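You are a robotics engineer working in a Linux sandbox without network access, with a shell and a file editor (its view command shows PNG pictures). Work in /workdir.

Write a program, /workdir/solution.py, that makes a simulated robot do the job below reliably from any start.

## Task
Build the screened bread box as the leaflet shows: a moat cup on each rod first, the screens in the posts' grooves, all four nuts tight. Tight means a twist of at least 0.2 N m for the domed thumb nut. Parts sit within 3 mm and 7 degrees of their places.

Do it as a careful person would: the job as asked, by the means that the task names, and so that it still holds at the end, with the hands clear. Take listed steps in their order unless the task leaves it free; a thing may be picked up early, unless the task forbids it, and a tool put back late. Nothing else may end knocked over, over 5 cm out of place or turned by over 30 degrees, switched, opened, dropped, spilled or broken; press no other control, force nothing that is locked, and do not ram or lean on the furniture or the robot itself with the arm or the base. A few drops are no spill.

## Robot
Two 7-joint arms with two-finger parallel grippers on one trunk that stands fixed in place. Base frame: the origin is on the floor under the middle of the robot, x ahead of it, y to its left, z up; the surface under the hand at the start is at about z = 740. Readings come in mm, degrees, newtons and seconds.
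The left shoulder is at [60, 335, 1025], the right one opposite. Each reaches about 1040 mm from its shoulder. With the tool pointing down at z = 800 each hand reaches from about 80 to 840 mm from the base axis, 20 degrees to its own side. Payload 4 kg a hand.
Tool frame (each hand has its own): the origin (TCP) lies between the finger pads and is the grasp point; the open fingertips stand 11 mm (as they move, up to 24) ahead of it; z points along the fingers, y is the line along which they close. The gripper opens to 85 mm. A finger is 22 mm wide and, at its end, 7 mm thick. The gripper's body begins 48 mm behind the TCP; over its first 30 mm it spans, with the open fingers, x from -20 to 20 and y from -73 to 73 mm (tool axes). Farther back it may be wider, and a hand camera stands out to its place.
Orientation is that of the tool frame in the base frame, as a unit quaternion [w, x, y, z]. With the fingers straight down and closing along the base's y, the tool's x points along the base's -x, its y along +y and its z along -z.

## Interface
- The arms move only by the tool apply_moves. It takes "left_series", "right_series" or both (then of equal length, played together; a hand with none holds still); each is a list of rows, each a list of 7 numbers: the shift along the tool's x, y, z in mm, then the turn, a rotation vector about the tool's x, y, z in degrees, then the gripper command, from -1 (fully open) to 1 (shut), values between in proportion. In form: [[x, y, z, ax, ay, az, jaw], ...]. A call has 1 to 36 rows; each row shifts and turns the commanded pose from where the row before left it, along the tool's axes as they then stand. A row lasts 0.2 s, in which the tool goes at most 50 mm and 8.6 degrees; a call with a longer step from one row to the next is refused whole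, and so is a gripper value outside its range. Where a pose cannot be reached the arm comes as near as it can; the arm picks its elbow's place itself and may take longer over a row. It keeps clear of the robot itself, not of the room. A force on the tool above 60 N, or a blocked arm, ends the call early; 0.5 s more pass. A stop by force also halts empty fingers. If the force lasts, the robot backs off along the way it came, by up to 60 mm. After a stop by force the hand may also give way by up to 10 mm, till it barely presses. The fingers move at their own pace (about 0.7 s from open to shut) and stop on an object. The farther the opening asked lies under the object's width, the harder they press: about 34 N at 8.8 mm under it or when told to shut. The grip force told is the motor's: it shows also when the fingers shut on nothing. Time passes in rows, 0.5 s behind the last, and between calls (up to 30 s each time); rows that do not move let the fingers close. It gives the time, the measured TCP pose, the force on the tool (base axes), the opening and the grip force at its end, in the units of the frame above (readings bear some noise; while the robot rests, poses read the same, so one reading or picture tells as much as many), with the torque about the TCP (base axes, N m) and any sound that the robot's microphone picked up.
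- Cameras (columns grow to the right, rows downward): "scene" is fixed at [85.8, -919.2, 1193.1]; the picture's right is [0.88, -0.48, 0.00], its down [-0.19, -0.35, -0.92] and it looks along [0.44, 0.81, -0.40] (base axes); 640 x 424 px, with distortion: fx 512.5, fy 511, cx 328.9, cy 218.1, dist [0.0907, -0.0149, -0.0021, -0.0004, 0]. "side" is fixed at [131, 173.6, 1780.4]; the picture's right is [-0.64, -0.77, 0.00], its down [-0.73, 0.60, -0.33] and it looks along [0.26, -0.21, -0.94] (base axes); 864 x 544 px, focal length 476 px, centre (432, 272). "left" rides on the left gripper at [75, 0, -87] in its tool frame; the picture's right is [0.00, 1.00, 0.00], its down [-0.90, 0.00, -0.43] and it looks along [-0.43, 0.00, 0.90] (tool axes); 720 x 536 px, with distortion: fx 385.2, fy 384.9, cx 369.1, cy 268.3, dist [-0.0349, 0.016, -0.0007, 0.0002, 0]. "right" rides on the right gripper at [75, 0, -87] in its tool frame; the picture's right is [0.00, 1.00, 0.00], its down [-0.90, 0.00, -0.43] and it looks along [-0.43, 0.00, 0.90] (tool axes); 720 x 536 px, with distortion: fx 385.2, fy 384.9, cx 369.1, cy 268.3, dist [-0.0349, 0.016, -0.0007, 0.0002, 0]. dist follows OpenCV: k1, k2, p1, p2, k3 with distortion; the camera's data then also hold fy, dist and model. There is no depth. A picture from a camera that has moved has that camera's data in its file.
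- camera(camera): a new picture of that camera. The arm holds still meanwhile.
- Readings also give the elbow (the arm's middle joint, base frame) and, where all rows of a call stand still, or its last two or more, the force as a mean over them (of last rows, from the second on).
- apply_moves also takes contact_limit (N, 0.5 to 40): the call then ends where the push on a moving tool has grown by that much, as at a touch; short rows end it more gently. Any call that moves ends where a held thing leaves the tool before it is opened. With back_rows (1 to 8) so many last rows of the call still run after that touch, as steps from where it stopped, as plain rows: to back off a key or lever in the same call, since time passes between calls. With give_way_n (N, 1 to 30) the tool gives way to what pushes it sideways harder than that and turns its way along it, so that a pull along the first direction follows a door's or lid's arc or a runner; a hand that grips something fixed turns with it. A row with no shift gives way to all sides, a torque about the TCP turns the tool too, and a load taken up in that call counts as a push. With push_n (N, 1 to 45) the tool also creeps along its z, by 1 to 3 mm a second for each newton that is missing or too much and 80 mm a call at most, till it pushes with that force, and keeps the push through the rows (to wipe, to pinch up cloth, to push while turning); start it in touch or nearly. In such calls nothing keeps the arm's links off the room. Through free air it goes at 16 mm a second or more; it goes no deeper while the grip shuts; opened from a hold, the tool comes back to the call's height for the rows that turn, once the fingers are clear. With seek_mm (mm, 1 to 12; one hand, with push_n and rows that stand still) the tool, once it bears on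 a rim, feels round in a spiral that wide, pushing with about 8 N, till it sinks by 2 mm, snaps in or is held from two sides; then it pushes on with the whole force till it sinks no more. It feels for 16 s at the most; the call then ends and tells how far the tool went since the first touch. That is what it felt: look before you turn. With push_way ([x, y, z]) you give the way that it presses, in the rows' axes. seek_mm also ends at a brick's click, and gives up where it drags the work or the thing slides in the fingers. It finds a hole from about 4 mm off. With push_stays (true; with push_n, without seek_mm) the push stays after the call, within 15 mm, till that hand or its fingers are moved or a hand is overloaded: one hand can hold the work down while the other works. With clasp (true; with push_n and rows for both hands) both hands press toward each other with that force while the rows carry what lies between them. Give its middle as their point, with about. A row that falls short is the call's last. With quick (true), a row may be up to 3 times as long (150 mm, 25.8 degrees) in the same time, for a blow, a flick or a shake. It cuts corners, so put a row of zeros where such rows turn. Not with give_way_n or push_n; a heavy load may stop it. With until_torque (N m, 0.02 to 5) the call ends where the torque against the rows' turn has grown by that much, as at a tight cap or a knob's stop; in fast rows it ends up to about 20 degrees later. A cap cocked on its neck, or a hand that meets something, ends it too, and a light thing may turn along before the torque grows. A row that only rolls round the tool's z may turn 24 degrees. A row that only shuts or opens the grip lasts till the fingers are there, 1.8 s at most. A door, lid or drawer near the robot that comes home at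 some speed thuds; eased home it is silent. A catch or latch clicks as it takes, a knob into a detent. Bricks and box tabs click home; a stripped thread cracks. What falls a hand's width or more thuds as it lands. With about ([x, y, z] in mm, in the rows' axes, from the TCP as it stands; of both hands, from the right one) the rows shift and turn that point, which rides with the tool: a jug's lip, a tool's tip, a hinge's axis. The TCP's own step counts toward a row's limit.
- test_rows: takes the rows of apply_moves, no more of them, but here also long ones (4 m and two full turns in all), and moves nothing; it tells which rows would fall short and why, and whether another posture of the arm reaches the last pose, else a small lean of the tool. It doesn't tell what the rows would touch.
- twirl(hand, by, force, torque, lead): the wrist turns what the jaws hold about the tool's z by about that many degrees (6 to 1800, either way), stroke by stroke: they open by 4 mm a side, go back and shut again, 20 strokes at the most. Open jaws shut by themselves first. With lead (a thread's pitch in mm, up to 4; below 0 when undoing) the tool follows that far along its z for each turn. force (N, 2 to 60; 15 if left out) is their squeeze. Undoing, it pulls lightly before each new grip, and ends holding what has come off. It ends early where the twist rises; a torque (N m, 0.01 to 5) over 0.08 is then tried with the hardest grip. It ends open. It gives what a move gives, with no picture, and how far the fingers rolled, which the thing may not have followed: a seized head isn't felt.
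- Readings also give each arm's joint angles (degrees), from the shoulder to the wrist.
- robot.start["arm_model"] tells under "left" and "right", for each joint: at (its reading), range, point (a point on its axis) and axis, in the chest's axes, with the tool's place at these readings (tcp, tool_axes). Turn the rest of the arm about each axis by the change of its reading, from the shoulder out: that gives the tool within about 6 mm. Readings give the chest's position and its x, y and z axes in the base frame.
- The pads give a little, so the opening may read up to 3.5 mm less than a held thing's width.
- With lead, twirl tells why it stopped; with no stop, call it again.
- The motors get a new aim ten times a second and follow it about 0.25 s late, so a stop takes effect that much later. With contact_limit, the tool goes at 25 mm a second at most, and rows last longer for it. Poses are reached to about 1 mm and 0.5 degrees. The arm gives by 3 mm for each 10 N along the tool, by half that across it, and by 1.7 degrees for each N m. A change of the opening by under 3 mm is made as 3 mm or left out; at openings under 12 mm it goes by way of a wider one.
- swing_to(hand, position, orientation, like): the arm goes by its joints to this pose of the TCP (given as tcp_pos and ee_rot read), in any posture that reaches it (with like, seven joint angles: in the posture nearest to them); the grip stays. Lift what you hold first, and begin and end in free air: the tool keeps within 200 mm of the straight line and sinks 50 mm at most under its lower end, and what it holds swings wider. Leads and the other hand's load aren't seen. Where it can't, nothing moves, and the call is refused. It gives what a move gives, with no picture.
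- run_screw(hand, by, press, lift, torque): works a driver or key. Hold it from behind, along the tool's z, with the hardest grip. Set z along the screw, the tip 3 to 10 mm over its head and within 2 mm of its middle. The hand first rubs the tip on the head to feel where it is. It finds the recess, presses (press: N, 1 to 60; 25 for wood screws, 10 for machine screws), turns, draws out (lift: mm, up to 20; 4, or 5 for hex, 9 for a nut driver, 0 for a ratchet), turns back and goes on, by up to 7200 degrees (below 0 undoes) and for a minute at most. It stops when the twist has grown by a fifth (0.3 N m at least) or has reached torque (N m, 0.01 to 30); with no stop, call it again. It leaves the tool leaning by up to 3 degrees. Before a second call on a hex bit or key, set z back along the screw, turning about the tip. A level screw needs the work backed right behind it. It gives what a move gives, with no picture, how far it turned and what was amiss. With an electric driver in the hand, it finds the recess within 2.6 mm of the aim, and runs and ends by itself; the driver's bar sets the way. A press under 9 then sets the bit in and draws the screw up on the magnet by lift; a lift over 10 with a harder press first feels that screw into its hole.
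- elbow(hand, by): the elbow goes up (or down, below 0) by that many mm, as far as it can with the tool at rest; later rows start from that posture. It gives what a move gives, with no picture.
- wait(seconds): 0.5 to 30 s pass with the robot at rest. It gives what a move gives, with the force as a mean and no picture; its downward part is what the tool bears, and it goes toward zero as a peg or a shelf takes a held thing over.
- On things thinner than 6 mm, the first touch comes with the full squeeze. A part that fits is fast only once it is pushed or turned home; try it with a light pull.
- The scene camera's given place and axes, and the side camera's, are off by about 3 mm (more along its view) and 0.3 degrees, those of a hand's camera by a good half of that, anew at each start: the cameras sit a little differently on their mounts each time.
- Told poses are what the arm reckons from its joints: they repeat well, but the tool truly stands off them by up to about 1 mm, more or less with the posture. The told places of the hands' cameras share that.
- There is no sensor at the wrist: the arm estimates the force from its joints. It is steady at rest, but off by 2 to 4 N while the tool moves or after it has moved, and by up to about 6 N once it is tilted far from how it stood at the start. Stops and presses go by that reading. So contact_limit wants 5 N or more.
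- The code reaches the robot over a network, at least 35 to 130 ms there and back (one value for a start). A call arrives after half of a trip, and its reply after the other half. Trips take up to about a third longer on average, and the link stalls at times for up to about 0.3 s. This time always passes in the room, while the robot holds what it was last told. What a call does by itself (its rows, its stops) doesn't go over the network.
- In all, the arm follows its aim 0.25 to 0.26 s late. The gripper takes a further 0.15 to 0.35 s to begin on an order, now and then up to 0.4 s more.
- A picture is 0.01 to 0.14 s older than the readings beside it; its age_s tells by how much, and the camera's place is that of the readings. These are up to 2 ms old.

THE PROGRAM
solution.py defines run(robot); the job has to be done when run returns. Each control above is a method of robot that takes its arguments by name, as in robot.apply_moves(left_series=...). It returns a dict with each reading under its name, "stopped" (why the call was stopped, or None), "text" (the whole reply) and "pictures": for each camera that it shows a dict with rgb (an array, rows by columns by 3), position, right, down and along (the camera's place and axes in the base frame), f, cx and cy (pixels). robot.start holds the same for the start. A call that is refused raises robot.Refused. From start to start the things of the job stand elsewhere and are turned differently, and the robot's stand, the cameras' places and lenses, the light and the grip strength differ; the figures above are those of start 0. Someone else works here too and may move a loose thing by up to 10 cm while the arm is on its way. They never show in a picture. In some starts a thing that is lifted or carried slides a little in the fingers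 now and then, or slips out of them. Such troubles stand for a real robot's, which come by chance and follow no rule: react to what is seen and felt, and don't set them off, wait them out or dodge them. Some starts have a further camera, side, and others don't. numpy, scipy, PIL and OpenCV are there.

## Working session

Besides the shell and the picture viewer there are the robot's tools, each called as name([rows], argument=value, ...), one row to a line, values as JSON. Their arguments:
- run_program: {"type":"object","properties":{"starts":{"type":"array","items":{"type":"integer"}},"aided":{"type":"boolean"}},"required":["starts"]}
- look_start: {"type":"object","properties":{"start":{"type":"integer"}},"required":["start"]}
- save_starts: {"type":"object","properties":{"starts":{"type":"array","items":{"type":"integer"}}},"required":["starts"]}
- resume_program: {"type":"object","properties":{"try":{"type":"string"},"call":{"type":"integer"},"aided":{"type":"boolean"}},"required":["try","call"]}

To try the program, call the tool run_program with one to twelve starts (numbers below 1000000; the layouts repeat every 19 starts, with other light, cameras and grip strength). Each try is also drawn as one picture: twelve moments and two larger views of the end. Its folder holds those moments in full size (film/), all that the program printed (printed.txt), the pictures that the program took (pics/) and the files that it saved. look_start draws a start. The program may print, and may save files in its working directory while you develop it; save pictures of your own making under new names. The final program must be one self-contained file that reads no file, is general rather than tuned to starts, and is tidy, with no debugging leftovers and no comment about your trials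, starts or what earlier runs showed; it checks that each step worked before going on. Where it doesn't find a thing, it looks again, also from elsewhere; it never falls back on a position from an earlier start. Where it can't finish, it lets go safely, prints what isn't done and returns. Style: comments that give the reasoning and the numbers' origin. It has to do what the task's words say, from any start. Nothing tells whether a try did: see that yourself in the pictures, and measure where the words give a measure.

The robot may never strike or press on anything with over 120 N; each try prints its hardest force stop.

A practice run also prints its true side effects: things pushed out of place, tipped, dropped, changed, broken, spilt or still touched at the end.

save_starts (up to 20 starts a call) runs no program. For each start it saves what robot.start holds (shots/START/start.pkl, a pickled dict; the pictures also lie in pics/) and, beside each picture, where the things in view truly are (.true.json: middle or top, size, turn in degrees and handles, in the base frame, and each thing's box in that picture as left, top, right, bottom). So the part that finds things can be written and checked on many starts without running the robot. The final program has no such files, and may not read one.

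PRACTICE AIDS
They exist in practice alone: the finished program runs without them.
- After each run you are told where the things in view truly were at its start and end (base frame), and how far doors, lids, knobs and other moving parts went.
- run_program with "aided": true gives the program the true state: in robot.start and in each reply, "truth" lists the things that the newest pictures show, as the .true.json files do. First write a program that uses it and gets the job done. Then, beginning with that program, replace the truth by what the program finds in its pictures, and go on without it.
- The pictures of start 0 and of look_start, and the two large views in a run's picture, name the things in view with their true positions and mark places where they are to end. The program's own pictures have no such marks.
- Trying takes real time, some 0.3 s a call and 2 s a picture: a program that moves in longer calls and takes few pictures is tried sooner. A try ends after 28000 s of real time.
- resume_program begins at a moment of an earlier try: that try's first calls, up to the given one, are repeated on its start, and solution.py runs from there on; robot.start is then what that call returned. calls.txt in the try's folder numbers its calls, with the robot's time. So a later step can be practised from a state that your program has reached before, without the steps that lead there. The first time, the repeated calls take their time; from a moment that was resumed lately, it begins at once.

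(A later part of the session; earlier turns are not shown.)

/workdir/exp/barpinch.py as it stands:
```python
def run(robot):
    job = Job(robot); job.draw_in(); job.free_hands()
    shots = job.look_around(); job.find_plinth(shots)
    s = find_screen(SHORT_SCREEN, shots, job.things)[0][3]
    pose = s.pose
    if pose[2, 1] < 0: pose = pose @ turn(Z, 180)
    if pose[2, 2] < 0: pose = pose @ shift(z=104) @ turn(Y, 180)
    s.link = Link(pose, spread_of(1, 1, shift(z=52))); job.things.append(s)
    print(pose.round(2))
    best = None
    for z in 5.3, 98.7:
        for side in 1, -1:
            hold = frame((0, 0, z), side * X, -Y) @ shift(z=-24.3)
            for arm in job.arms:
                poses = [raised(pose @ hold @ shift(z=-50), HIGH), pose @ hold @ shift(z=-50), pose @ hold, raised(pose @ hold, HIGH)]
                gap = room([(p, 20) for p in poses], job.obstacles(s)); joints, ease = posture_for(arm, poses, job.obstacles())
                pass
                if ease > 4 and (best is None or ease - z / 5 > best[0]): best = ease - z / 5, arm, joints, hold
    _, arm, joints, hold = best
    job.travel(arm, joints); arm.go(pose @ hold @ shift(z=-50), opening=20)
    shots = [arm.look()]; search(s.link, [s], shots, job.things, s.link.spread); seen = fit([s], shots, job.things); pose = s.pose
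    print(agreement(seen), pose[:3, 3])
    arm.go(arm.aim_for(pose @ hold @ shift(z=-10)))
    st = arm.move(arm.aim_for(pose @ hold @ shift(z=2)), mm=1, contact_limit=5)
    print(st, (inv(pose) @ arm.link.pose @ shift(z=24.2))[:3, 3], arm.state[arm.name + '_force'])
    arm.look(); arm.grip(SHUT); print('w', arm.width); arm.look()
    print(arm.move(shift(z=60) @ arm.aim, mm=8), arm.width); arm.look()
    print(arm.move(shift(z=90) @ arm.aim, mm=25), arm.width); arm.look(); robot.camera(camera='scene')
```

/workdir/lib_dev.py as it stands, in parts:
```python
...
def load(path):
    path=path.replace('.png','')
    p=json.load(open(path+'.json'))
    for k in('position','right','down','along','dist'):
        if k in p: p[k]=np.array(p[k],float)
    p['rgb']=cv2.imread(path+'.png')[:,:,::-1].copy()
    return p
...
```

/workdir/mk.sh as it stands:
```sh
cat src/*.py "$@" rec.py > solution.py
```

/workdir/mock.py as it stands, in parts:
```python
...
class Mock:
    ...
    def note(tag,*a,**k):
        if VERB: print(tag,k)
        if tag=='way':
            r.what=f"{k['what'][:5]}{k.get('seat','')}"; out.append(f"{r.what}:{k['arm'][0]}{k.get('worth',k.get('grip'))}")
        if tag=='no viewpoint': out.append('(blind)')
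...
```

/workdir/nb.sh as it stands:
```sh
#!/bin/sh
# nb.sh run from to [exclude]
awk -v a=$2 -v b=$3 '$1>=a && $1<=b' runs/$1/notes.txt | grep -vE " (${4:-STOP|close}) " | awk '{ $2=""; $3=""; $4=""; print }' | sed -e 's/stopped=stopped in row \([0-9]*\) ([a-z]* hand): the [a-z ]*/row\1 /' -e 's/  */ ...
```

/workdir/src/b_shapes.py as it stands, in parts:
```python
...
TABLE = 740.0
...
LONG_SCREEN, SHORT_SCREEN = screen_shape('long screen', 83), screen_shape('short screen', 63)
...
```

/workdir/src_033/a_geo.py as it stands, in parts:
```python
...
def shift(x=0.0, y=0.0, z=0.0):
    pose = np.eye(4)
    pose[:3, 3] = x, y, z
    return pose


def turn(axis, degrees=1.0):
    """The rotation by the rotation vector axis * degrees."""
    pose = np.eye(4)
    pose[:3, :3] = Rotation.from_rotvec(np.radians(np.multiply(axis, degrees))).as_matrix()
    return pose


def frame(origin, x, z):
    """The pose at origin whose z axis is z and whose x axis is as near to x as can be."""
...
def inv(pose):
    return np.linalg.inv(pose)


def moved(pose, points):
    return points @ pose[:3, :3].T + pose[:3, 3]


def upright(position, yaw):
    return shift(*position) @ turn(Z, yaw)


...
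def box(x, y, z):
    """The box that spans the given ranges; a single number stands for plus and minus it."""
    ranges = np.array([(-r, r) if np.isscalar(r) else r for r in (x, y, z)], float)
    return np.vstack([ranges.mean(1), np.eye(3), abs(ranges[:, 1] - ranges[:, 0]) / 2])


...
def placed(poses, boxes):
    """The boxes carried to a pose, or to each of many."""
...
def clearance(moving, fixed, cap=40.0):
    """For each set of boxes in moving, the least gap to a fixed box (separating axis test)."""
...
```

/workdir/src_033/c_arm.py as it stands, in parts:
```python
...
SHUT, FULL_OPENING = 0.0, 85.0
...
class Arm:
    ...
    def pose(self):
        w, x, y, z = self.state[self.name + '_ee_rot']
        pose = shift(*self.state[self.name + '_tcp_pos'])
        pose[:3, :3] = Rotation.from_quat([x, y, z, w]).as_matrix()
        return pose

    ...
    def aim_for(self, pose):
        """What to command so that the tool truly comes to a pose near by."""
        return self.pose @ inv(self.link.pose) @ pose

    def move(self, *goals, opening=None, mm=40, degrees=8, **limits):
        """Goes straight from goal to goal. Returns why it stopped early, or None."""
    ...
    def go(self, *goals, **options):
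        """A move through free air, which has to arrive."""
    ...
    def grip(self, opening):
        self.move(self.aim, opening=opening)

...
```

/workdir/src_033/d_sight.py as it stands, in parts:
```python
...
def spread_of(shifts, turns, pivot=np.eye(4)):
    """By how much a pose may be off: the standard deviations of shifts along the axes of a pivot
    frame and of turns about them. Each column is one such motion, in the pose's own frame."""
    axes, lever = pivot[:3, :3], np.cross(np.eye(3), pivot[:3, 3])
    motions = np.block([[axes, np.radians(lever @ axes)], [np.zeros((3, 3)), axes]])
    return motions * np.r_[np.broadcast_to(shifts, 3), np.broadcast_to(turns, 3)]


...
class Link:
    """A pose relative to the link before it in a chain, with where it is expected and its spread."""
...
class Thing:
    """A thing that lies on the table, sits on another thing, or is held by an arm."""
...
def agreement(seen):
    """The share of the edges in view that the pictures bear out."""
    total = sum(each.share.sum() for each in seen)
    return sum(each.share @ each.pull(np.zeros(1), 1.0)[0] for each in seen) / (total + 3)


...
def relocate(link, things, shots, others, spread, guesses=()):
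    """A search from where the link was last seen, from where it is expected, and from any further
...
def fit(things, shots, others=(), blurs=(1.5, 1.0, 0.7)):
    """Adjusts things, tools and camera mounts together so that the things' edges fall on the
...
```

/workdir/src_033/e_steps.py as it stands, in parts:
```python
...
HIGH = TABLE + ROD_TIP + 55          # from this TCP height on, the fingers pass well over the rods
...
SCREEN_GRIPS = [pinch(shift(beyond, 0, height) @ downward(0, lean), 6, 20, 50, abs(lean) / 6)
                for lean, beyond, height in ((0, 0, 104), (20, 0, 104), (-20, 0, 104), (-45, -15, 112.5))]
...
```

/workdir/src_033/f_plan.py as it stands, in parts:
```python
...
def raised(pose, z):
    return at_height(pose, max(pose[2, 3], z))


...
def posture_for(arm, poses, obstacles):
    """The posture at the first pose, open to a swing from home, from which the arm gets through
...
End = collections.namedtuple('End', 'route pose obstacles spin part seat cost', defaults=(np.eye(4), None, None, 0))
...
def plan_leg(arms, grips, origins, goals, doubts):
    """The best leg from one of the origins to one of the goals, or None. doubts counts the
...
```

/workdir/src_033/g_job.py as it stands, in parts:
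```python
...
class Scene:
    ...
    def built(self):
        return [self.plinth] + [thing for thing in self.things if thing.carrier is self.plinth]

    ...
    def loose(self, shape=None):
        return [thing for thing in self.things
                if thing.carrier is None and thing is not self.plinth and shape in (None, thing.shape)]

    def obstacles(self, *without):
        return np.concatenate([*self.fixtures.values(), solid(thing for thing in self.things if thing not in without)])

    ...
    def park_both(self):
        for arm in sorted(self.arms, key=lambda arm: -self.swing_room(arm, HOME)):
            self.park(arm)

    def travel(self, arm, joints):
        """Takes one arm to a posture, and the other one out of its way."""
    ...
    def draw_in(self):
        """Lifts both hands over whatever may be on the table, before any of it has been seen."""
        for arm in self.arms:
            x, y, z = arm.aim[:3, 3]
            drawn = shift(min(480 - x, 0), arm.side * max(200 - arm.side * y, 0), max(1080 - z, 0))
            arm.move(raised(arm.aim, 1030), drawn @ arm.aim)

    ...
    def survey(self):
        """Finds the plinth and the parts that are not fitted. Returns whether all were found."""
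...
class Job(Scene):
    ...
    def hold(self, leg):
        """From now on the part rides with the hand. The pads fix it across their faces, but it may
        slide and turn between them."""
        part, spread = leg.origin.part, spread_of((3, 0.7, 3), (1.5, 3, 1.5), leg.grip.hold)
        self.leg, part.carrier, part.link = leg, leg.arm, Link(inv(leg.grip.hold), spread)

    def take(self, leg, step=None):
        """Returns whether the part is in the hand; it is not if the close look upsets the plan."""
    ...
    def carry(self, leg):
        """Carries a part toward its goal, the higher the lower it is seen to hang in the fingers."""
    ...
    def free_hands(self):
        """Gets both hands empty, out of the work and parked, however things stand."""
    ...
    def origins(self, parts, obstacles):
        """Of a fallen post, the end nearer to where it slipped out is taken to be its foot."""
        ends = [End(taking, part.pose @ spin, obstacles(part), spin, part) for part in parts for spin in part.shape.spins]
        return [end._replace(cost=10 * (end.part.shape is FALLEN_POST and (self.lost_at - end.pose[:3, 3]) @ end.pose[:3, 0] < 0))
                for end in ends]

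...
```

View /workdir/v1.png

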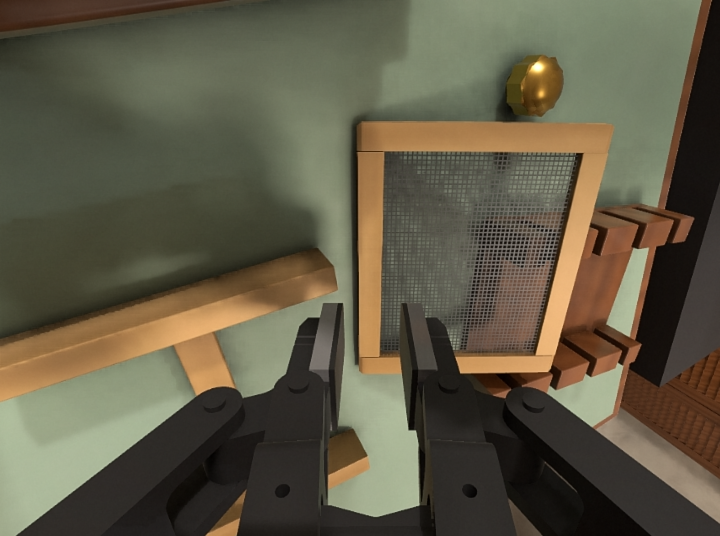

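```bash
cd /workdir; python - <<'E'
s=open('exp/barpinch.py').read()
s=s.replace("for z in 5.3, 98.7:","for x, z, way in [(x, z, X) for x in (0, 35, -35) for z in (5.3, 98.7)] + [(x, z, Z) for x in (57.7, -57.7) for z in (52, 30)]:")
s=s.replace("frame((0, 0, z), side * X, -Y)","frame((x, 0, z), side * way, -Y)").replace("if ease > 4 and","if gap > 6 and ease > 4 and").replace("ease - z / 5","min(ease, 15) + gap - z / 5")
s=s.replace("    _, arm, joints, hold = best\n","    _, arm, joints, hold = best; print(hold[:3, 3])\n").replace("    print(pose.round(2))\n","")
open('exp/barpinch.py','w').write(s)
E
sh mk.sh exp/state.py exp/fs.py exp/barpinch.py
```

```text
(no output)
```

resume_program(try="033_start57", call=525)

```text
start 57: the program ran to its end; ended at 1217 s after 44 calls; force stops 0; side effects: none; picture: runs/037_start57/film.png
truly, at the start (base frame, mm): bread box plinth middle [510.0, -40.0, 831.0], turned -90.0 degrees; rimmed floor board middle [541.0, 231.0, 768.0], turned -94.0 degrees; green roof board middle [501.0, -295.0, 769.0], turned -81.0 degrees; moat cup middle [293.0, -211.0, 756.0], turned -91.0 degrees; grooved post middle [371.0, -141.0, 792.0], turned -62.0 degrees; moat cup middle [285.0, -281.0, 756.0], turned -95.0 degrees; grooved post middle [354.0, -276.0, 792.0], turned 65.0 degrees; moat cup middle [300.0, -391.0, 756.0], turned -90.0 degrees; grooved post middle [315.0, -335.0, 792.0], turned 7.0 degrees; moat cup middle [355.0, -477.0, 756.0], turned 70.0 degrees; grooved post middle [504.0, -446.0, 792.0], turned -178.0 degrees; long fly screen middle [383.0, 245.0, 798.0], turned -105.0 degrees; long fly screen middle [350.0, 254.0, 798.0], turned -105.0 degrees; short fly screen middle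 [317.0, 263.0, 798.0], turned -105.0 degrees; short fly screen middle [284.0, 271.0, 798.0], turned -105.0 degrees; domed thumb nut middle [348.0, -10.0, 750.0], turned -51.0 degrees
truly, at the end (base frame, mm): bread box plinth middle [511.0, -40.0, 831.0], turned -91.0 degrees; rimmed floor board middle [511.0, -41.0, 794.0], turned -91.0 degrees; green roof board middle [501.0, -295.0, 769.0], turned -81.0 degrees; moat cup middle [443.0, 51.0, 772.0], turned -124.0 degrees; grooved post middle [439.0, -128.0, 848.0], turned -1.0 degrees; grooved post middle [579.0, -132.0, 848.0], turned 90.0 degrees; moat cup middle [439.0, -129.0, 772.0], turned -95.0 degrees; grooved post middle [442.0, 51.0, 848.0], turned -91.0 degrees; moat cup middle [579.0, -132.0, 772.0], turned 71.0 degrees; grooved post middle [582.0, 49.0, 848.0], turned 179.0 degrees; long fly screen middle [580.0, -40.0, 848.0], turned -91.0 degrees; long fly screen middle [440.0, -38.0, 848.0], turned -91.0 degrees; short fly screen middle [415.0, 199.0, 764.0], turned -100.0 degrees; short fly screen middle [510.0, -130.0, 848.0], turned 178.0 degrees; domed thumb nut middle [348.0, -10.0, 750.0], turned -51.0 degrees; domed thumb nut middle [258.0, 26.0, 750.0], turned -122.0 degrees
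[-57.7  24.3  30. ]
0.7938959130694903 [460.32 185.76 742.34]
stopped in row 12 (left hand): the force on the tool changed by as much as was asked; the commanded pose now lies on the row's line, as far along as the tool got [-57.87   2.07  30.16] [2.1, -0.5, 2.3]
w 0.0
stopped in row 3 (left hand): the held thing left the tool; the commanded pose is now the measured one 0.0
None 0.0
```

```bash
cd /workdir; python - <<'E'
s=open('exp/barpinch.py').read()
i=s.index("    arm.go(arm.aim_for(pose @ hold @ shift(z=-10)))")
s=s[:i]+'''    arm.grip(SHUT)
    for x in 0, 22, 0, 22:
        p = pose @ shift(x) @ hold
        arm.go(arm.aim_for(p @ shift(z=-9)))
        st = arm.move(arm.aim_for(p @ shift(z=4)), mm=0.7, contact_limit=5)
        print(x, bool(st), (inv(pose) @ arm.link.pose @ shift(z=24.2))[:3, 3], arm.state[arm.name + '_force'])
        arm.go(arm.aim_for(p @ shift(z=-9)))
    arm.move(shift(z=90) @ arm.aim, mm=25)
'''
open('exp/bartouch.py','w').write(s)
E
sh mk.sh exp/state.py exp/fs.py exp/bartouch.py
```

```text
(no output)
```

resume_program(try="033_start57", call=525)

```text
start 57: the program ran to its end; ended at 1230 s after 48 calls; force stops 0; side effects: none; picture: runs/038_start57/film.png
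truly, at the start (base frame, mm): bread box plinth middle [510.0, -40.0, 831.0], turned -90.0 degrees; rimmed floor board middle [541.0, 231.0, 768.0], turned -94.0 degrees; green roof board middle [501.0, -295.0, 769.0], turned -81.0 degrees; moat cup middle [293.0, -211.0, 756.0], turned -91.0 degrees; grooved post middle [371.0, -141.0, 792.0], turned -62.0 degrees; moat cup middle [285.0, -281.0, 756.0], turned -95.0 degrees; grooved post middle [354.0, -276.0, 792.0], turned 65.0 degrees; moat cup middle [300.0, -391.0, 756.0], turned -90.0 degrees; grooved post middle [315.0, -335.0, 792.0], turned 7.0 degrees; moat cup middle [355.0, -477.0, 756.0], turned 70.0 degrees; grooved post middle [504.0, -446.0, 792.0], turned -178.0 degrees; long fly screen middle [383.0, 245.0, 798.0], turned -105.0 degrees; long fly screen middle [350.0, 254.0, 798.0], turned -105.0 degrees; short fly screen middle [317.0, 263.0, 798.0], turned -105.0 degrees; short fly screen middle [284.0, 271.0, 798.0], turned -105.0 degrees; domed thumb nut middle [348.0, -10.0, 750.0], turned -51.0 degrees
truly, at the end (base frame, mm): bread box plinth middle [511.0, -40.0, 831.0], turned -91.0 degrees; rimmed floor board middle [511.0, -41.0, 794.0], turned -91.0 degrees; green roof board middle [501.0, -295.0, 769.0], turned -81.0 degrees; moat cup middle [443.0, 51.0, 772.0], turned -124.0 degrees; grooved post middle [439.0, -128.0, 848.0], turned -1.0 degrees; grooved post middle [579.0, -132.0, 848.0], turned 90.0 degrees; moat cup middle [439.0, -129.0, 772.0], turned -95.0 degrees; grooved post middle [442.0, 51.0, 848.0], turned -91.0 degrees; moat cup middle [579.0, -132.0, 772.0], turned 71.0 degrees; grooved post middle [582.0, 49.0, 848.0], turned 179.0 degrees; long fly screen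 middle [580.0, -40.0, 848.0], turned -91.0 degrees; long fly screen middle [440.0, -38.0, 848.0], turned -91.0 degrees; short fly screen middle [414.0, 194.0, 764.0], turned -100.0 degrees; short fly screen middle [510.0, -130.0, 848.0], turned 178.0 degrees; domed thumb nut middle [348.0, -10.0, 750.0], turned -51.0 degrees; domed thumb nut middle [258.0, 26.0, 750.0], turned -122.0 degrees
[-57.7  24.3  30. ]
0.7965946466508282 [460.19 186.02 741.91]
0 True [-57.75   3.6   30.51] [-0.5, 1.1, 2.2]
22 True [-35.58   2.44  29.85] [1.8, -0.2, 1.5]
0 True [-57.6    3.35  30.87] [1.1, -1.3, 1.7]
22 True [-35.86   2.2   29.92] [1.9, -1.0, 0.6]
```

```bash
cd /workdir; cat > exp/flat.py <<'E'

def run(robot):
    job = Job(robot); job.draw_in(); job.free_hands(); job.survey()
    parts = job.loose(SHORT_SCREEN); around = job.obstacles()
    spots = [shift(*s) for s in job.spots if s[0] > 330]
    gaps = clearance(placed(spots, [box(10, 10, (0, 100))]), around[1:], 200); order = np.argsort(-gaps + abs(np.array(spots)[:, 1, 3]) / 10)[:3]
    print([(spots[k][:2, 3], gaps[k].round()) for k in order])
    goals = [End(placing, spots[k] @ turn(Z, yaw) @ shift(0, 45, 3) @ turn(X, 25), around) for k in order for yaw in range(0, 360, 45)]
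    leg = plan_leg(job.arms, SCREEN_GRIPS, job.origins(parts, job.obstacles), goals, job.doubts)
    job.take(leg); job.carry(leg); arm = leg.arm
    arm.go(leg.goal.pose @ leg.grip.hold, mm=15); arm.grip(60); arm.go(arm.aim @ shift(z=-60)); arm.go(raised(arm.aim, HIGH))
    job.things.remove(leg.origin.part); job.park_both(); note('survey', job, [])
E
sh mk.sh exp/fs.py exp/flat.py
```

```text
(no output)
```

run_program(starts=[57])

```text
start 57: the program ran to its end; ended at 131 s after 42 calls; force stops 0; side effects: fs screen3 is still touched; picture: runs/039_start57/film.png
truly, at the start (base frame, mm): bread box plinth middle [510.0, -40.0, 831.0], turned -90.0 degrees; rimmed floor board middle [541.0, 231.0, 768.0], turned -94.0 degrees; green roof board middle [501.0, -295.0, 769.0], turned -81.0 degrees; moat cup middle [293.0, -211.0, 756.0], turned -91.0 degrees; grooved post middle [371.0, -141.0, 792.0], turned -62.0 degrees; moat cup middle [285.0, -281.0, 756.0], turned -95.0 degrees; grooved post middle [354.0, -276.0, 792.0], turned 65.0 degrees; moat cup middle [300.0, -391.0, 756.0], turned -90.0 degrees; grooved post middle [315.0, -335.0, 792.0], turned 7.0 degrees; moat cup middle [355.0, -477.0, 756.0], turned 70.0 degrees; grooved post middle [504.0, -446.0, 792.0], turned -178.0 degrees; long fly screen middle [383.0, 245.0, 798.0], turned -105.0 degrees; long fly screen middle [350.0, 254.0, 798.0], turned -105.0 degrees; short fly screen middle [317.0, 263.0, 798.0], turned -105.0 degrees; short fly screen middle [284.0, 271.0, 798.0], turned -105.0 degrees; domed thumb nut middle [348.0, -10.0, 750.0], turned -51.0 degrees
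truly, at the end (base frame, mm): bread box plinth middle [510.0, -40.0, 831.0], turned -90.0 degrees; rimmed floor board middle [541.0, 231.0, 768.0], turned -94.0 degrees; green roof board middle [501.0, -295.0, 769.0], turned -81.0 degrees; moat cup middle [293.0, -211.0, 756.0], turned -91.0 degrees; grooved post middle [371.0, -141.0, 792.0], turned -62.0 degrees; moat cup middle [285.0, -281.0, 756.0], turned -95.0 degrees; grooved post middle [354.0, -276.0, 792.0], turned 65.0 degrees; moat cup middle [300.0, -391.0, 756.0], turned -90.0 degrees; grooved post middle [315.0, -335.0, 792.0], turned 7.0 degrees; moat cup middle [355.0, -477.0, 756.0], turned 70.0 degrees; grooved post middle [504.0, -446.0, 792.0], turned -178.0 degrees; long fly screen middle [383.0, 245.0, 798.0], turned -105.0 degrees; long fly screen middle [350.0, 254.0, 798.0], turned -105.0 degrees; short fly screen middle [317.0, 263.0, 798.0], turned -105.0 degrees; short fly screen middle [346.0, 81.0, 801.0], turned -137.0 degrees; domed thumb nut middle [348.0, -10.0, 750.0], turned -51.0 degrees
[(array([339.82,  60.7 ]), np.int64(47)), (array([349.82,  60.7 ]), np.int64(46)), (array([359.82,  60.7 ]), np.int64(43))]
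hift(z=-60)); arm.go(raised(arm.aim, HIGH))
    ~~~~~~^^^^^^^^^^^^^^^^^^^^^^^^^^^^^^^^^^^^^^
  File "solution.py", line 522, in go
    raise Trouble(f'the {self.name} hand did not arrive: {stopped or miss.round(1)}')
<run_path>.Trouble: the right hand did not arrive: [ 0.1 -1.1  7.1  1.4 -0.5 -0. ]
```

```bash
cd /workdir; W=100 sh nb.sh 033_start57 400 420 "STOP|line|turned|close" | tail -4; python mkres.py 033_start57 418; sed -i 's/job.survey()/job.survey(); job.survey_shifts = itertools.cycle(SURVEY_SHIFTS)/' exp/flat.py; sh mk.sh exp/state.py exp/fs.py exp/flat.py
```

```text
407 way what=square arm=right at=[ 579. -131. 796.] grip=6 turned=4.6
411 measure match=[319, 0.67] built=[0.72] at=[ 578.3 -129.6 795.6] tilt=0.1
417 measure match=[321, 0.68] built=[0.72] at=[ 578.1 -130.2 795.8] tilt=0.1
418 way what=short screen arm=right at=[316. 264. 746.] seat=0 to=[ 508. -129. 796.] worth=-16
```

resume_program(try="033_start57", call=418, aided=true)

```text
start 57: the program ran to its end; ended at 970 s after 38 calls; force stops 0; side effects: none; picture: runs/040_start57/film.png
truly, at the start (base frame, mm): bread box plinth middle [510.0, -40.0, 831.0], turned -90.0 degrees; rimmed floor board middle [541.0, 231.0, 768.0], turned -94.0 degrees; green roof board middle [501.0, -295.0, 769.0], turned -81.0 degrees; moat cup middle [293.0, -211.0, 756.0], turned -91.0 degrees; grooved post middle [371.0, -141.0, 792.0], turned -62.0 degrees; moat cup middle [285.0, -281.0, 756.0], turned -95.0 degrees; grooved post middle [354.0, -276.0, 792.0], turned 65.0 degrees; moat cup middle [300.0, -391.0, 756.0], turned -90.0 degrees; grooved post middle [315.0, -335.0, 792.0], turned 7.0 degrees; moat cup middle [355.0, -477.0, 756.0], turned 70.0 degrees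; grooved post middle [504.0, -446.0, 792.0], turned -178.0 degrees; long fly screen middle [383.0, 245.0, 798.0], turned -105.0 degrees; long fly screen middle [350.0, 254.0, 798.0], turned -105.0 degrees; short fly screen middle [317.0, 263.0, 798.0], turned -105.0 degrees; short fly screen middle [284.0, 271.0, 798.0], turned -105.0 degrees; domed thumb nut middle [348.0, -10.0, 750.0], turned -51.0 degrees
truly, at the end (base frame, mm): bread box plinth middle [511.0, -40.0, 831.0], turned -91.0 degrees; rimmed floor board middle [511.0, -41.0, 794.0], turned -91.0 degrees; green roof board middle [501.0, -295.0, 769.0], turned -81.0 degrees; moat cup middle [443.0, 51.0, 772.0], turned -124.0 degrees; grooved post middle [439.0, -128.0, 848.0], turned 1.0 degrees; moat cup middle [583.0, 49.0, 772.0], turned -77.0 degrees; grooved post middle [579.0, -132.0, 848.0], turned 88.0 degrees; moat cup middle [439.0, -129.0, 772.0], turned -95.0 degrees; grooved post middle [442.0, 51.0, 848.0], turned -91.0 degrees; moat cup middle [579.0, -132.0, 772.0], turned 71.0 degrees; grooved post middle [582.0, 49.0, 848.0], turned 179.0 degrees; long fly screen middle [580.0, -40.0, 848.0], turned -91.0 degrees; long fly screen middle [440.0, -38.0, 848.0], turned -91.0 degrees; short fly screen middle [368.0, 143.0, 766.0], turned -78.0 degrees; short fly screen middle [284.0, 271.0, 798.0], turned -105.0 degrees; domed thumb nut middle [348.0, -10.0, 750.0], turned -51.0 degrees
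[(array([ 330.01, -438.94]), np.int64(95)), (array([ 330.01, -428.94]), np.int64(93)), (array([ 330.01, -418.94]), np.int64(92))]
^^^^^^^^^^^^^^^^^^^^
  File "solution.py", line 522, in go
    raise Trouble(f'the {self.name} hand did not arrive: {stopped or miss.round(1)}')
<run_path>.Trouble: the right hand did not arrive: stopped in row 6 (right hand): the held thing left the tool; the commanded pose is now the measured one
```

```bash
cd /workdir; tail -2 runs/040_start57/calls.txt | cut -c1-100; cat > exp/flat.py <<'E'

def run(robot):
    job = Job(robot); job.draw_in(); job.free_hands(); job.survey()
    parts = [t for t in job.loose(SHORT_SCREEN) if t.pose[1, 3] > 250]; around = job.obstacles()
    goals = [End(placing, shift(345, y, TABLE) @ turn(Z, yaw) @ shift(0, 45, 3) @ turn(X, 25), around) for y in (-400, -330) for yaw in range(0, 360, 45)]
    leg = plan_leg(job.arms, SCREEN_GRIPS, job.origins(parts, job.obstacles), goals, job.doubts)
    job.take(leg); job.carry(leg); arm = leg.arm
    arm.go(leg.goal.pose @ leg.grip.hold, mm=15); arm.grip(60); arm.move(arm.aim @ shift(z=-60)); arm.go(raised(arm.aim, HIGH))
    job.things.remove(leg.origin.part); job.park_both(); note('survey', job, [])
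E
sh mk.sh exp/state.py exp/fs.py exp/flat.py
```

```text
455 968.2 s apply_moves
456 969.9 s apply_moves
```

resume_program(try="040_start57", call=456, aided=true)

```text
start 57: the program ran to its end; ended at 1090 s after 45 calls; force stops 0; side effects: fs screen2 on the floor; picture: runs/041_start57/film.png
truly, at the start (base frame, mm): bread box plinth middle [510.0, -40.0, 831.0], turned -90.0 degrees; rimmed floor board middle [541.0, 231.0, 768.0], turned -94.0 degrees; green roof board middle [501.0, -295.0, 769.0], turned -81.0 degrees; moat cup middle [293.0, -211.0, 756.0], turned -91.0 degrees; grooved post middle [371.0, -141.0, 792.0], turned -62.0 degrees; moat cup middle [285.0, -281.0, 756.0], turned -95.0 degrees; grooved post middle [354.0, -276.0, 792.0], turned 65.0 degrees; moat cup middle [300.0, -391.0, 756.0], turned -90.0 degrees; grooved post middle [315.0, -335.0, 792.0], turned 7.0 degrees; moat cup middle [355.0, -477.0, 756.0], turned 70.0 degrees; grooved post middle [504.0, -446.0, 792.0], turned -178.0 degrees; long fly screen middle [383.0, 245.0, 798.0], turned -105.0 degrees; long fly screen middle [350.0, 254.0, 798.0], turned -105.0 degrees; short fly screen middle [317.0, 263.0, 798.0], turned -105.0 degrees; short fly screen middle [284.0, 271.0, 798.0], turned -105.0 degrees; domed thumb nut middle [348.0, -10.0, 750.0], turned -51.0 degrees
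truly, at the end (base frame, mm): bread box plinth middle [511.0, -40.0, 831.0], turned -91.0 degrees; rimmed floor board middle [511.0, -41.0, 794.0], turned -91.0 degrees; green roof board middle [501.0, -295.0, 769.0], turned -81.0 degrees; moat cup middle [443.0, 51.0, 772.0], turned -124.0 degrees; grooved post middle [439.0, -128.0, 848.0], turned 1.0 degrees; moat cup middle [583.0, 49.0, 772.0], turned -77.0 degrees; grooved post middle [579.0, -132.0, 848.0], turned 88.0 degrees; moat cup middle [439.0, -129.0, 772.0], turned -95.0 degrees; grooved post middle [442.0, 51.0, 848.0], turned -91.0 degrees; moat cup middle [579.0, -132.0, 772.0], turned 71.0 degrees; grooved post middle [582.0, 49.0, 848.0], turned 179.0 degrees; long fly screen middle [580.0, -40.0, 848.0], turned -91.0 degrees; long fly screen middle [440.0, -38.0, 848.0], turned -91.0 degrees; short fly screen middle [348.0, 600.0, 3.0], turned -80.0 degrees; short fly screen middle [344.0, -403.0, 743.0], turned -44.0 degrees; domed thumb nut middle [348.0, -10.0, 750.0], turned -51.0 degrees
```

```bash
cd /workdir; W=150 sh nb.sh 041_start57 0 50 "line" | cut -c1-150; python -c "
import cv2,glob,numpy as np
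fs=sorted(glob.glob('runs/041_start57/film/*')); print(len(fs),[f[-20:] for f in fs[:3]]); ims=[cv2.resize(cv2.imread(f),(400,300)) for f in fs[:12]]; cv2.imwrite('v1.png',np.vstack([np.hstack(ims[i:i+3]) for i in (6,9)]))"
```

```text
0 seated miss=[ 0.5 -0. 0. ] turned=0.0 tilt=0.0
0 seated miss=[-0. -0.1 -0. ] turned=0.1 tilt=0.1
0 seated miss=[-0. -0.4 0. ] turned=0.2 tilt=0.0
0 seated miss=[ 0.1 -0.4 -0.1] turned=0.2 tilt=0.1
0 seated miss=[-0.2 0.6 -0. ] turned=1.4 tilt=0.1
0 seated miss=[0. 0. 0.] turned=0.7 tilt=0.0
0 seated miss=[0. 0. 0.] turned=0.2 tilt=0.0
0 seated miss=[0. 0. 0.] turned=0 tilt=0.0
0 seated miss=[ 0. 0. -0.] turned=0 tilt=0.0
0 seated miss=[-0. 0. 0.] turned=0 tilt=0.0
0 seated miss=[-0. -0. 0.] turned=0 tilt=0.0
30 survey plint510,-39,-91 floor510,-40,-91 long 580,-40,89 long 439,-37,-91 post578,-131,88 post438,-127,1 post442,52,-91 post581,50,179 cup442,52,-1
30 way what=short screen arm=right at=[283. 272. 746.] seat=None to=[ 377. -368. 743.] worth=-22
33 close near=['shor', 66, 0.79] at=[283.1 270.6 745.9] tilt=0.3 true-est=[0.7 0.5] foot=746.0 plinth=[ 1. -0.9]
39 measure match=[45, 0.65] built=[0.0] at=[282.4 271.6 947.3] tilt=0.6 true-est=[ 0.2 -1.2] foot=953.0 plinth=[ 1. -0.9]
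39 sunk mm=5.5
45 survey plint510,-39,-91 floor510,-40,-91 long 580,-40,89 long 439,-37,-91 post578,-131,88 post438,-127,1 post442,52,-91 post581,50,179 cup442,52,-1
12 ['t57/film/00_865s.png', 't57/film/01_865s.png', 't57/film/02_911s.png']
```

View /workdir/v1.png

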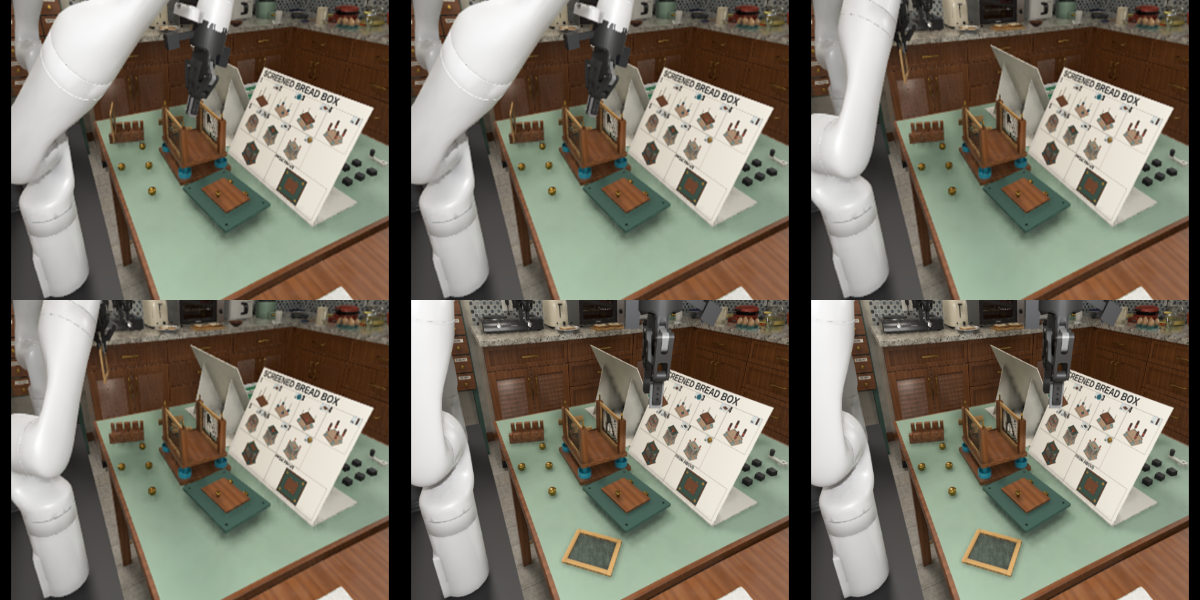

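```bash
cd /workdir; tail -1 runs/041_start57/calls.txt | cut -c1-100; cat > exp/flat2.py <<'E'

def run(robot):
    job = Job(robot); arm = job.arms[1]; job.free_hands()
    s = Thing(SHORT_SCREEN, upright((344, -403, 743), -44) @ shift(0, 52) @ turn(X, 90), spread_of(4, 3, shift(z=52))); job.things = job.built() + [s]
    hold = frame((0, 0, 98.7), X, -Y) @ shift(z=-24.3)
    best = None
    for flip in np.eye(4), shift(z=104) @ turn(Y, 180):
        for side in 1, -1:
            h = frame((0, 0, 98.7), side * X, -Y) @ shift(z=-24.3); p = s.pose @ flip @ h
            joints, ease = posture_for(arm, [raised(p, HIGH), p], job.obstacles(s))
            if best is None or ease > best[0]: best = ease, joints, flip, h, side
    _, joints, flip, hold, side = best; s.link = Link(s.pose @ flip, s.link.spread)
    job.travel(arm, joints)
    def look():
        arm.go(s.pose @ hold @ shift(z=-60), opening=22)
        shots = [arm.look()]; s.link.spread = spread_of((5, .3, 5), (.2, 4, .2), shift(z=52)); s.link.expected = s.link.pose
        relocate(s.link, [s], shots, job.things, s.link.spread); return agreement(fit([s], shots, job.things))
    def at(): return (inv(s.pose) @ arm.link.pose @ shift(z=24.2))[:3, 3]
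    print(look(), moved(s.pose, 52 * Z))
    arm.grip(SHUT)
    for z in 0, -25, -50, 0, 22:
        p = s.pose @ shift(z=z) @ hold
        arm.go(arm.aim_for(p @ shift(z=-9)))
        st = arm.move(arm.aim_for(p @ shift(z=7)), mm=0.7, contact_limit=6)
        print(z, bool(st), at(), arm.state[arm.name + '_force'])
        arm.go(arm.aim_for(p @ shift(z=-9)))
    for tilt, shut, press in (0, 0, 2), (8, 0, 2), (8, 8, 2), (0, 8, 3), (-5, 0, 3):
        print('--', tilt, shut, press, round(look(), 2))
        p = s.pose @ shift(z=98.7) @ turn(X, tilt) @ shift(z=-98.7) @ hold
        arm.go(arm.aim_for(p @ shift(z=-10)), opening=16)
        arm.move(arm.aim_for(p @ shift(z=3)), mm=1, contact_limit=6); a = at()
        arm.move(arm.aim @ shift(z=press)); arm.grip(shut); w = arm.width
        st = arm.move(shift(z=40) @ arm.aim, mm=5); print(a, w, arm.width, st and st[:60]); arm.look()
        arm.move(shift(z=-38) @ arm.aim if not st and arm.width > 4 else arm.aim, mm=5); arm.grip(22)
E
sh mk.sh exp/state.py exp/fs.py exp/flat2.py
```

```text
501 1089.8 s swing_to
```

resume_program(try="041_start57", call=501, aided=true)

```text
start 57: the program ran to its end; ended at 1190 s after 69 calls; force stops 0; side effects: fs screen2 on the floor; picture: runs/042_start57/film.png
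truly, at the start (base frame, mm): bread box plinth middle [510.0, -40.0, 831.0], turned -90.0 degrees; rimmed floor board middle [541.0, 231.0, 768.0], turned -94.0 degrees; green roof board middle [501.0, -295.0, 769.0], turned -81.0 degrees; moat cup middle [293.0, -211.0, 756.0], turned -91.0 degrees; grooved post middle [371.0, -141.0, 792.0], turned -62.0 degrees; moat cup middle [285.0, -281.0, 756.0], turned -95.0 degrees; grooved post middle [354.0, -276.0, 792.0], turned 65.0 degrees; moat cup middle [300.0, -391.0, 756.0], turned -90.0 degrees; grooved post middle [315.0, -335.0, 792.0], turned 7.0 degrees; moat cup middle [355.0, -477.0, 756.0], turned 70.0 degrees; grooved post middle [504.0, -446.0, 792.0], turned -178.0 degrees; long fly screen middle [383.0, 245.0, 798.0], turned -105.0 degrees; long fly screen middle [350.0, 254.0, 798.0], turned -105.0 degrees; short fly screen middle [317.0, 263.0, 798.0], turned -105.0 degrees; short fly screen middle [284.0, 271.0, 798.0], turned -105.0 degrees; domed thumb nut middle [348.0, -10.0, 750.0], turned -51.0 degrees
truly, at the end (base frame, mm): bread box plinth middle [511.0, -40.0, 831.0], turned -91.0 degrees; rimmed floor board middle [511.0, -41.0, 794.0], turned -91.0 degrees; green roof board middle [501.0, -295.0, 769.0], turned -81.0 degrees; moat cup middle [443.0, 51.0, 772.0], turned -124.0 degrees; moat cup middle [583.0, 49.0, 772.0], turned -77.0 degrees; grooved post middle [579.0, -132.0, 848.0], turned 88.0 degrees; moat cup middle [439.0, -129.0, 772.0], turned -95.0 degrees; grooved post middle [442.0, 51.0, 848.0], turned -91.0 degrees; moat cup middle [579.0, -132.0, 772.0], turned 71.0 degrees; grooved post middle [582.0, 49.0, 848.0], turned 179.0 degrees; long fly screen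 middle [580.0, -40.0, 848.0], turned -91.0 degrees; long fly screen middle [440.0, -38.0, 848.0], turned -91.0 degrees; short fly screen middle [348.0, 600.0, 3.0], turned -80.0 degrees; short fly screen middle [354.0, -395.0, 743.0], turned -40.0 degrees; domed thumb nut middle [348.0, -10.0, 750.0], turned -51.0 degrees; domed thumb nut middle [258.0, 26.0, 750.0], turned -122.0 degrees
0.5124736513132124 [ 344.13 -404.17  742.86]
0 True [ 0.22  1.6  98.46] [-0.4, -0.1, 2.2]
-25 True [ 0.22  1.48 73.82] [0.9, 0.0, 2.3]
-50 True [-0.45  1.57 48.67] [-0.3, 0.5, 1.1]
0 True [-0.14  1.6  98.33] [-0.3, 1.9, 1.3]
22 True [  0.34   3.32 120.18] [-0.1, 0.4, 1.7]
-- 0 0 2 0.53
[-0.31  3.48 98.88] 0.0 0.0 None
-- 8 0 2 0.85
[ 0.34  0.21 99.19] 11.2 11.2 None
-- 8 8 2 0.84
[ 0.47 -0.47 99.28] 11.2 11.2 None
-- 0 8 3 0.84
[ 0.12  1.42 98.89] 7.2 7.2 None
-- -5 0 3 0.84
[ 0.28  2.6  98.93] 0.0 0.0 None
```

```bash
cd /workdir; python -c "
import cv2,glob,numpy as np,pickle
fs=sorted(glob.glob('runs/042_start57/pics/*_right.png'))[-11:]; ims=[cv2.resize(cv2.imread(fs[i]),(432,322)) for i in (0,3,4,6,8,10)]; cv2.imwrite('v1.png',np.vstack([np.hstack(ims[i:i+3]) for i in (0,3)]))
L=pickle.load(open('runs/042_start57/log.pkl','rb'))
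for n,k,r in L:
    if n=='camera': print([(t['centre'],t['foot_top_z'],t['yaw']) for t in r['truth'] if 'short' in t['name']])
"
```

```text
[([348.0, 600.0, 3.0], [0.0, 6.0], -80.0), ([352.0, -397.0, 743.0], [740.0, 746.0], -43.0)]
[([348.0, 600.0, 3.0], [0.0, 6.0], -80.0), ([352.0, -396.0, 743.0], [740.0, 746.0], -43.0)]
[([348.0, 600.0, 3.0], [0.0, 6.0], -80.0), ([349.0, -399.0, 743.0], [740.0, 746.0], -43.0)]
[([348.0, 600.0, 3.0], [0.0, 6.0], -80.0), ([349.0, -399.0, 743.0], [740.0, 746.0], -43.0)]
[([348.0, 600.0, 3.0], [0.0, 6.0], -80.0), ([349.0, -398.0, 780.0], [777.0, 783.0], -43.0)]
[([348.0, 600.0, 3.0], [0.0, 6.0], -80.0), ([348.0, -399.0, 743.0], [740.0, 746.0], -43.0)]
[([348.0, 600.0, 3.0], [0.0, 6.0], -80.0), ([348.0, -398.0, 780.0], [777.0, 784.0], -43.0)]
[([348.0, 600.0, 3.0], [0.0, 6.0], -80.0), ([348.0, -399.0, 743.0], [740.0, 746.0], -43.0)]
[([348.0, 600.0, 3.0], [0.0, 6.0], -80.0), ([348.0, -398.0, 743.0], [740.0, 746.0], -43.0)]
[([348.0, 600.0, 3.0], [0.0, 6.0], -80.0), ([348.0, -398.0, 743.0], [740.0, 746.0], -43.0)]
[([348.0, 600.0, 3.0], [0.0, 6.0], -80.0), ([354.0, -395.0, 743.0], [740.0, 746.0], -40.0)]
```

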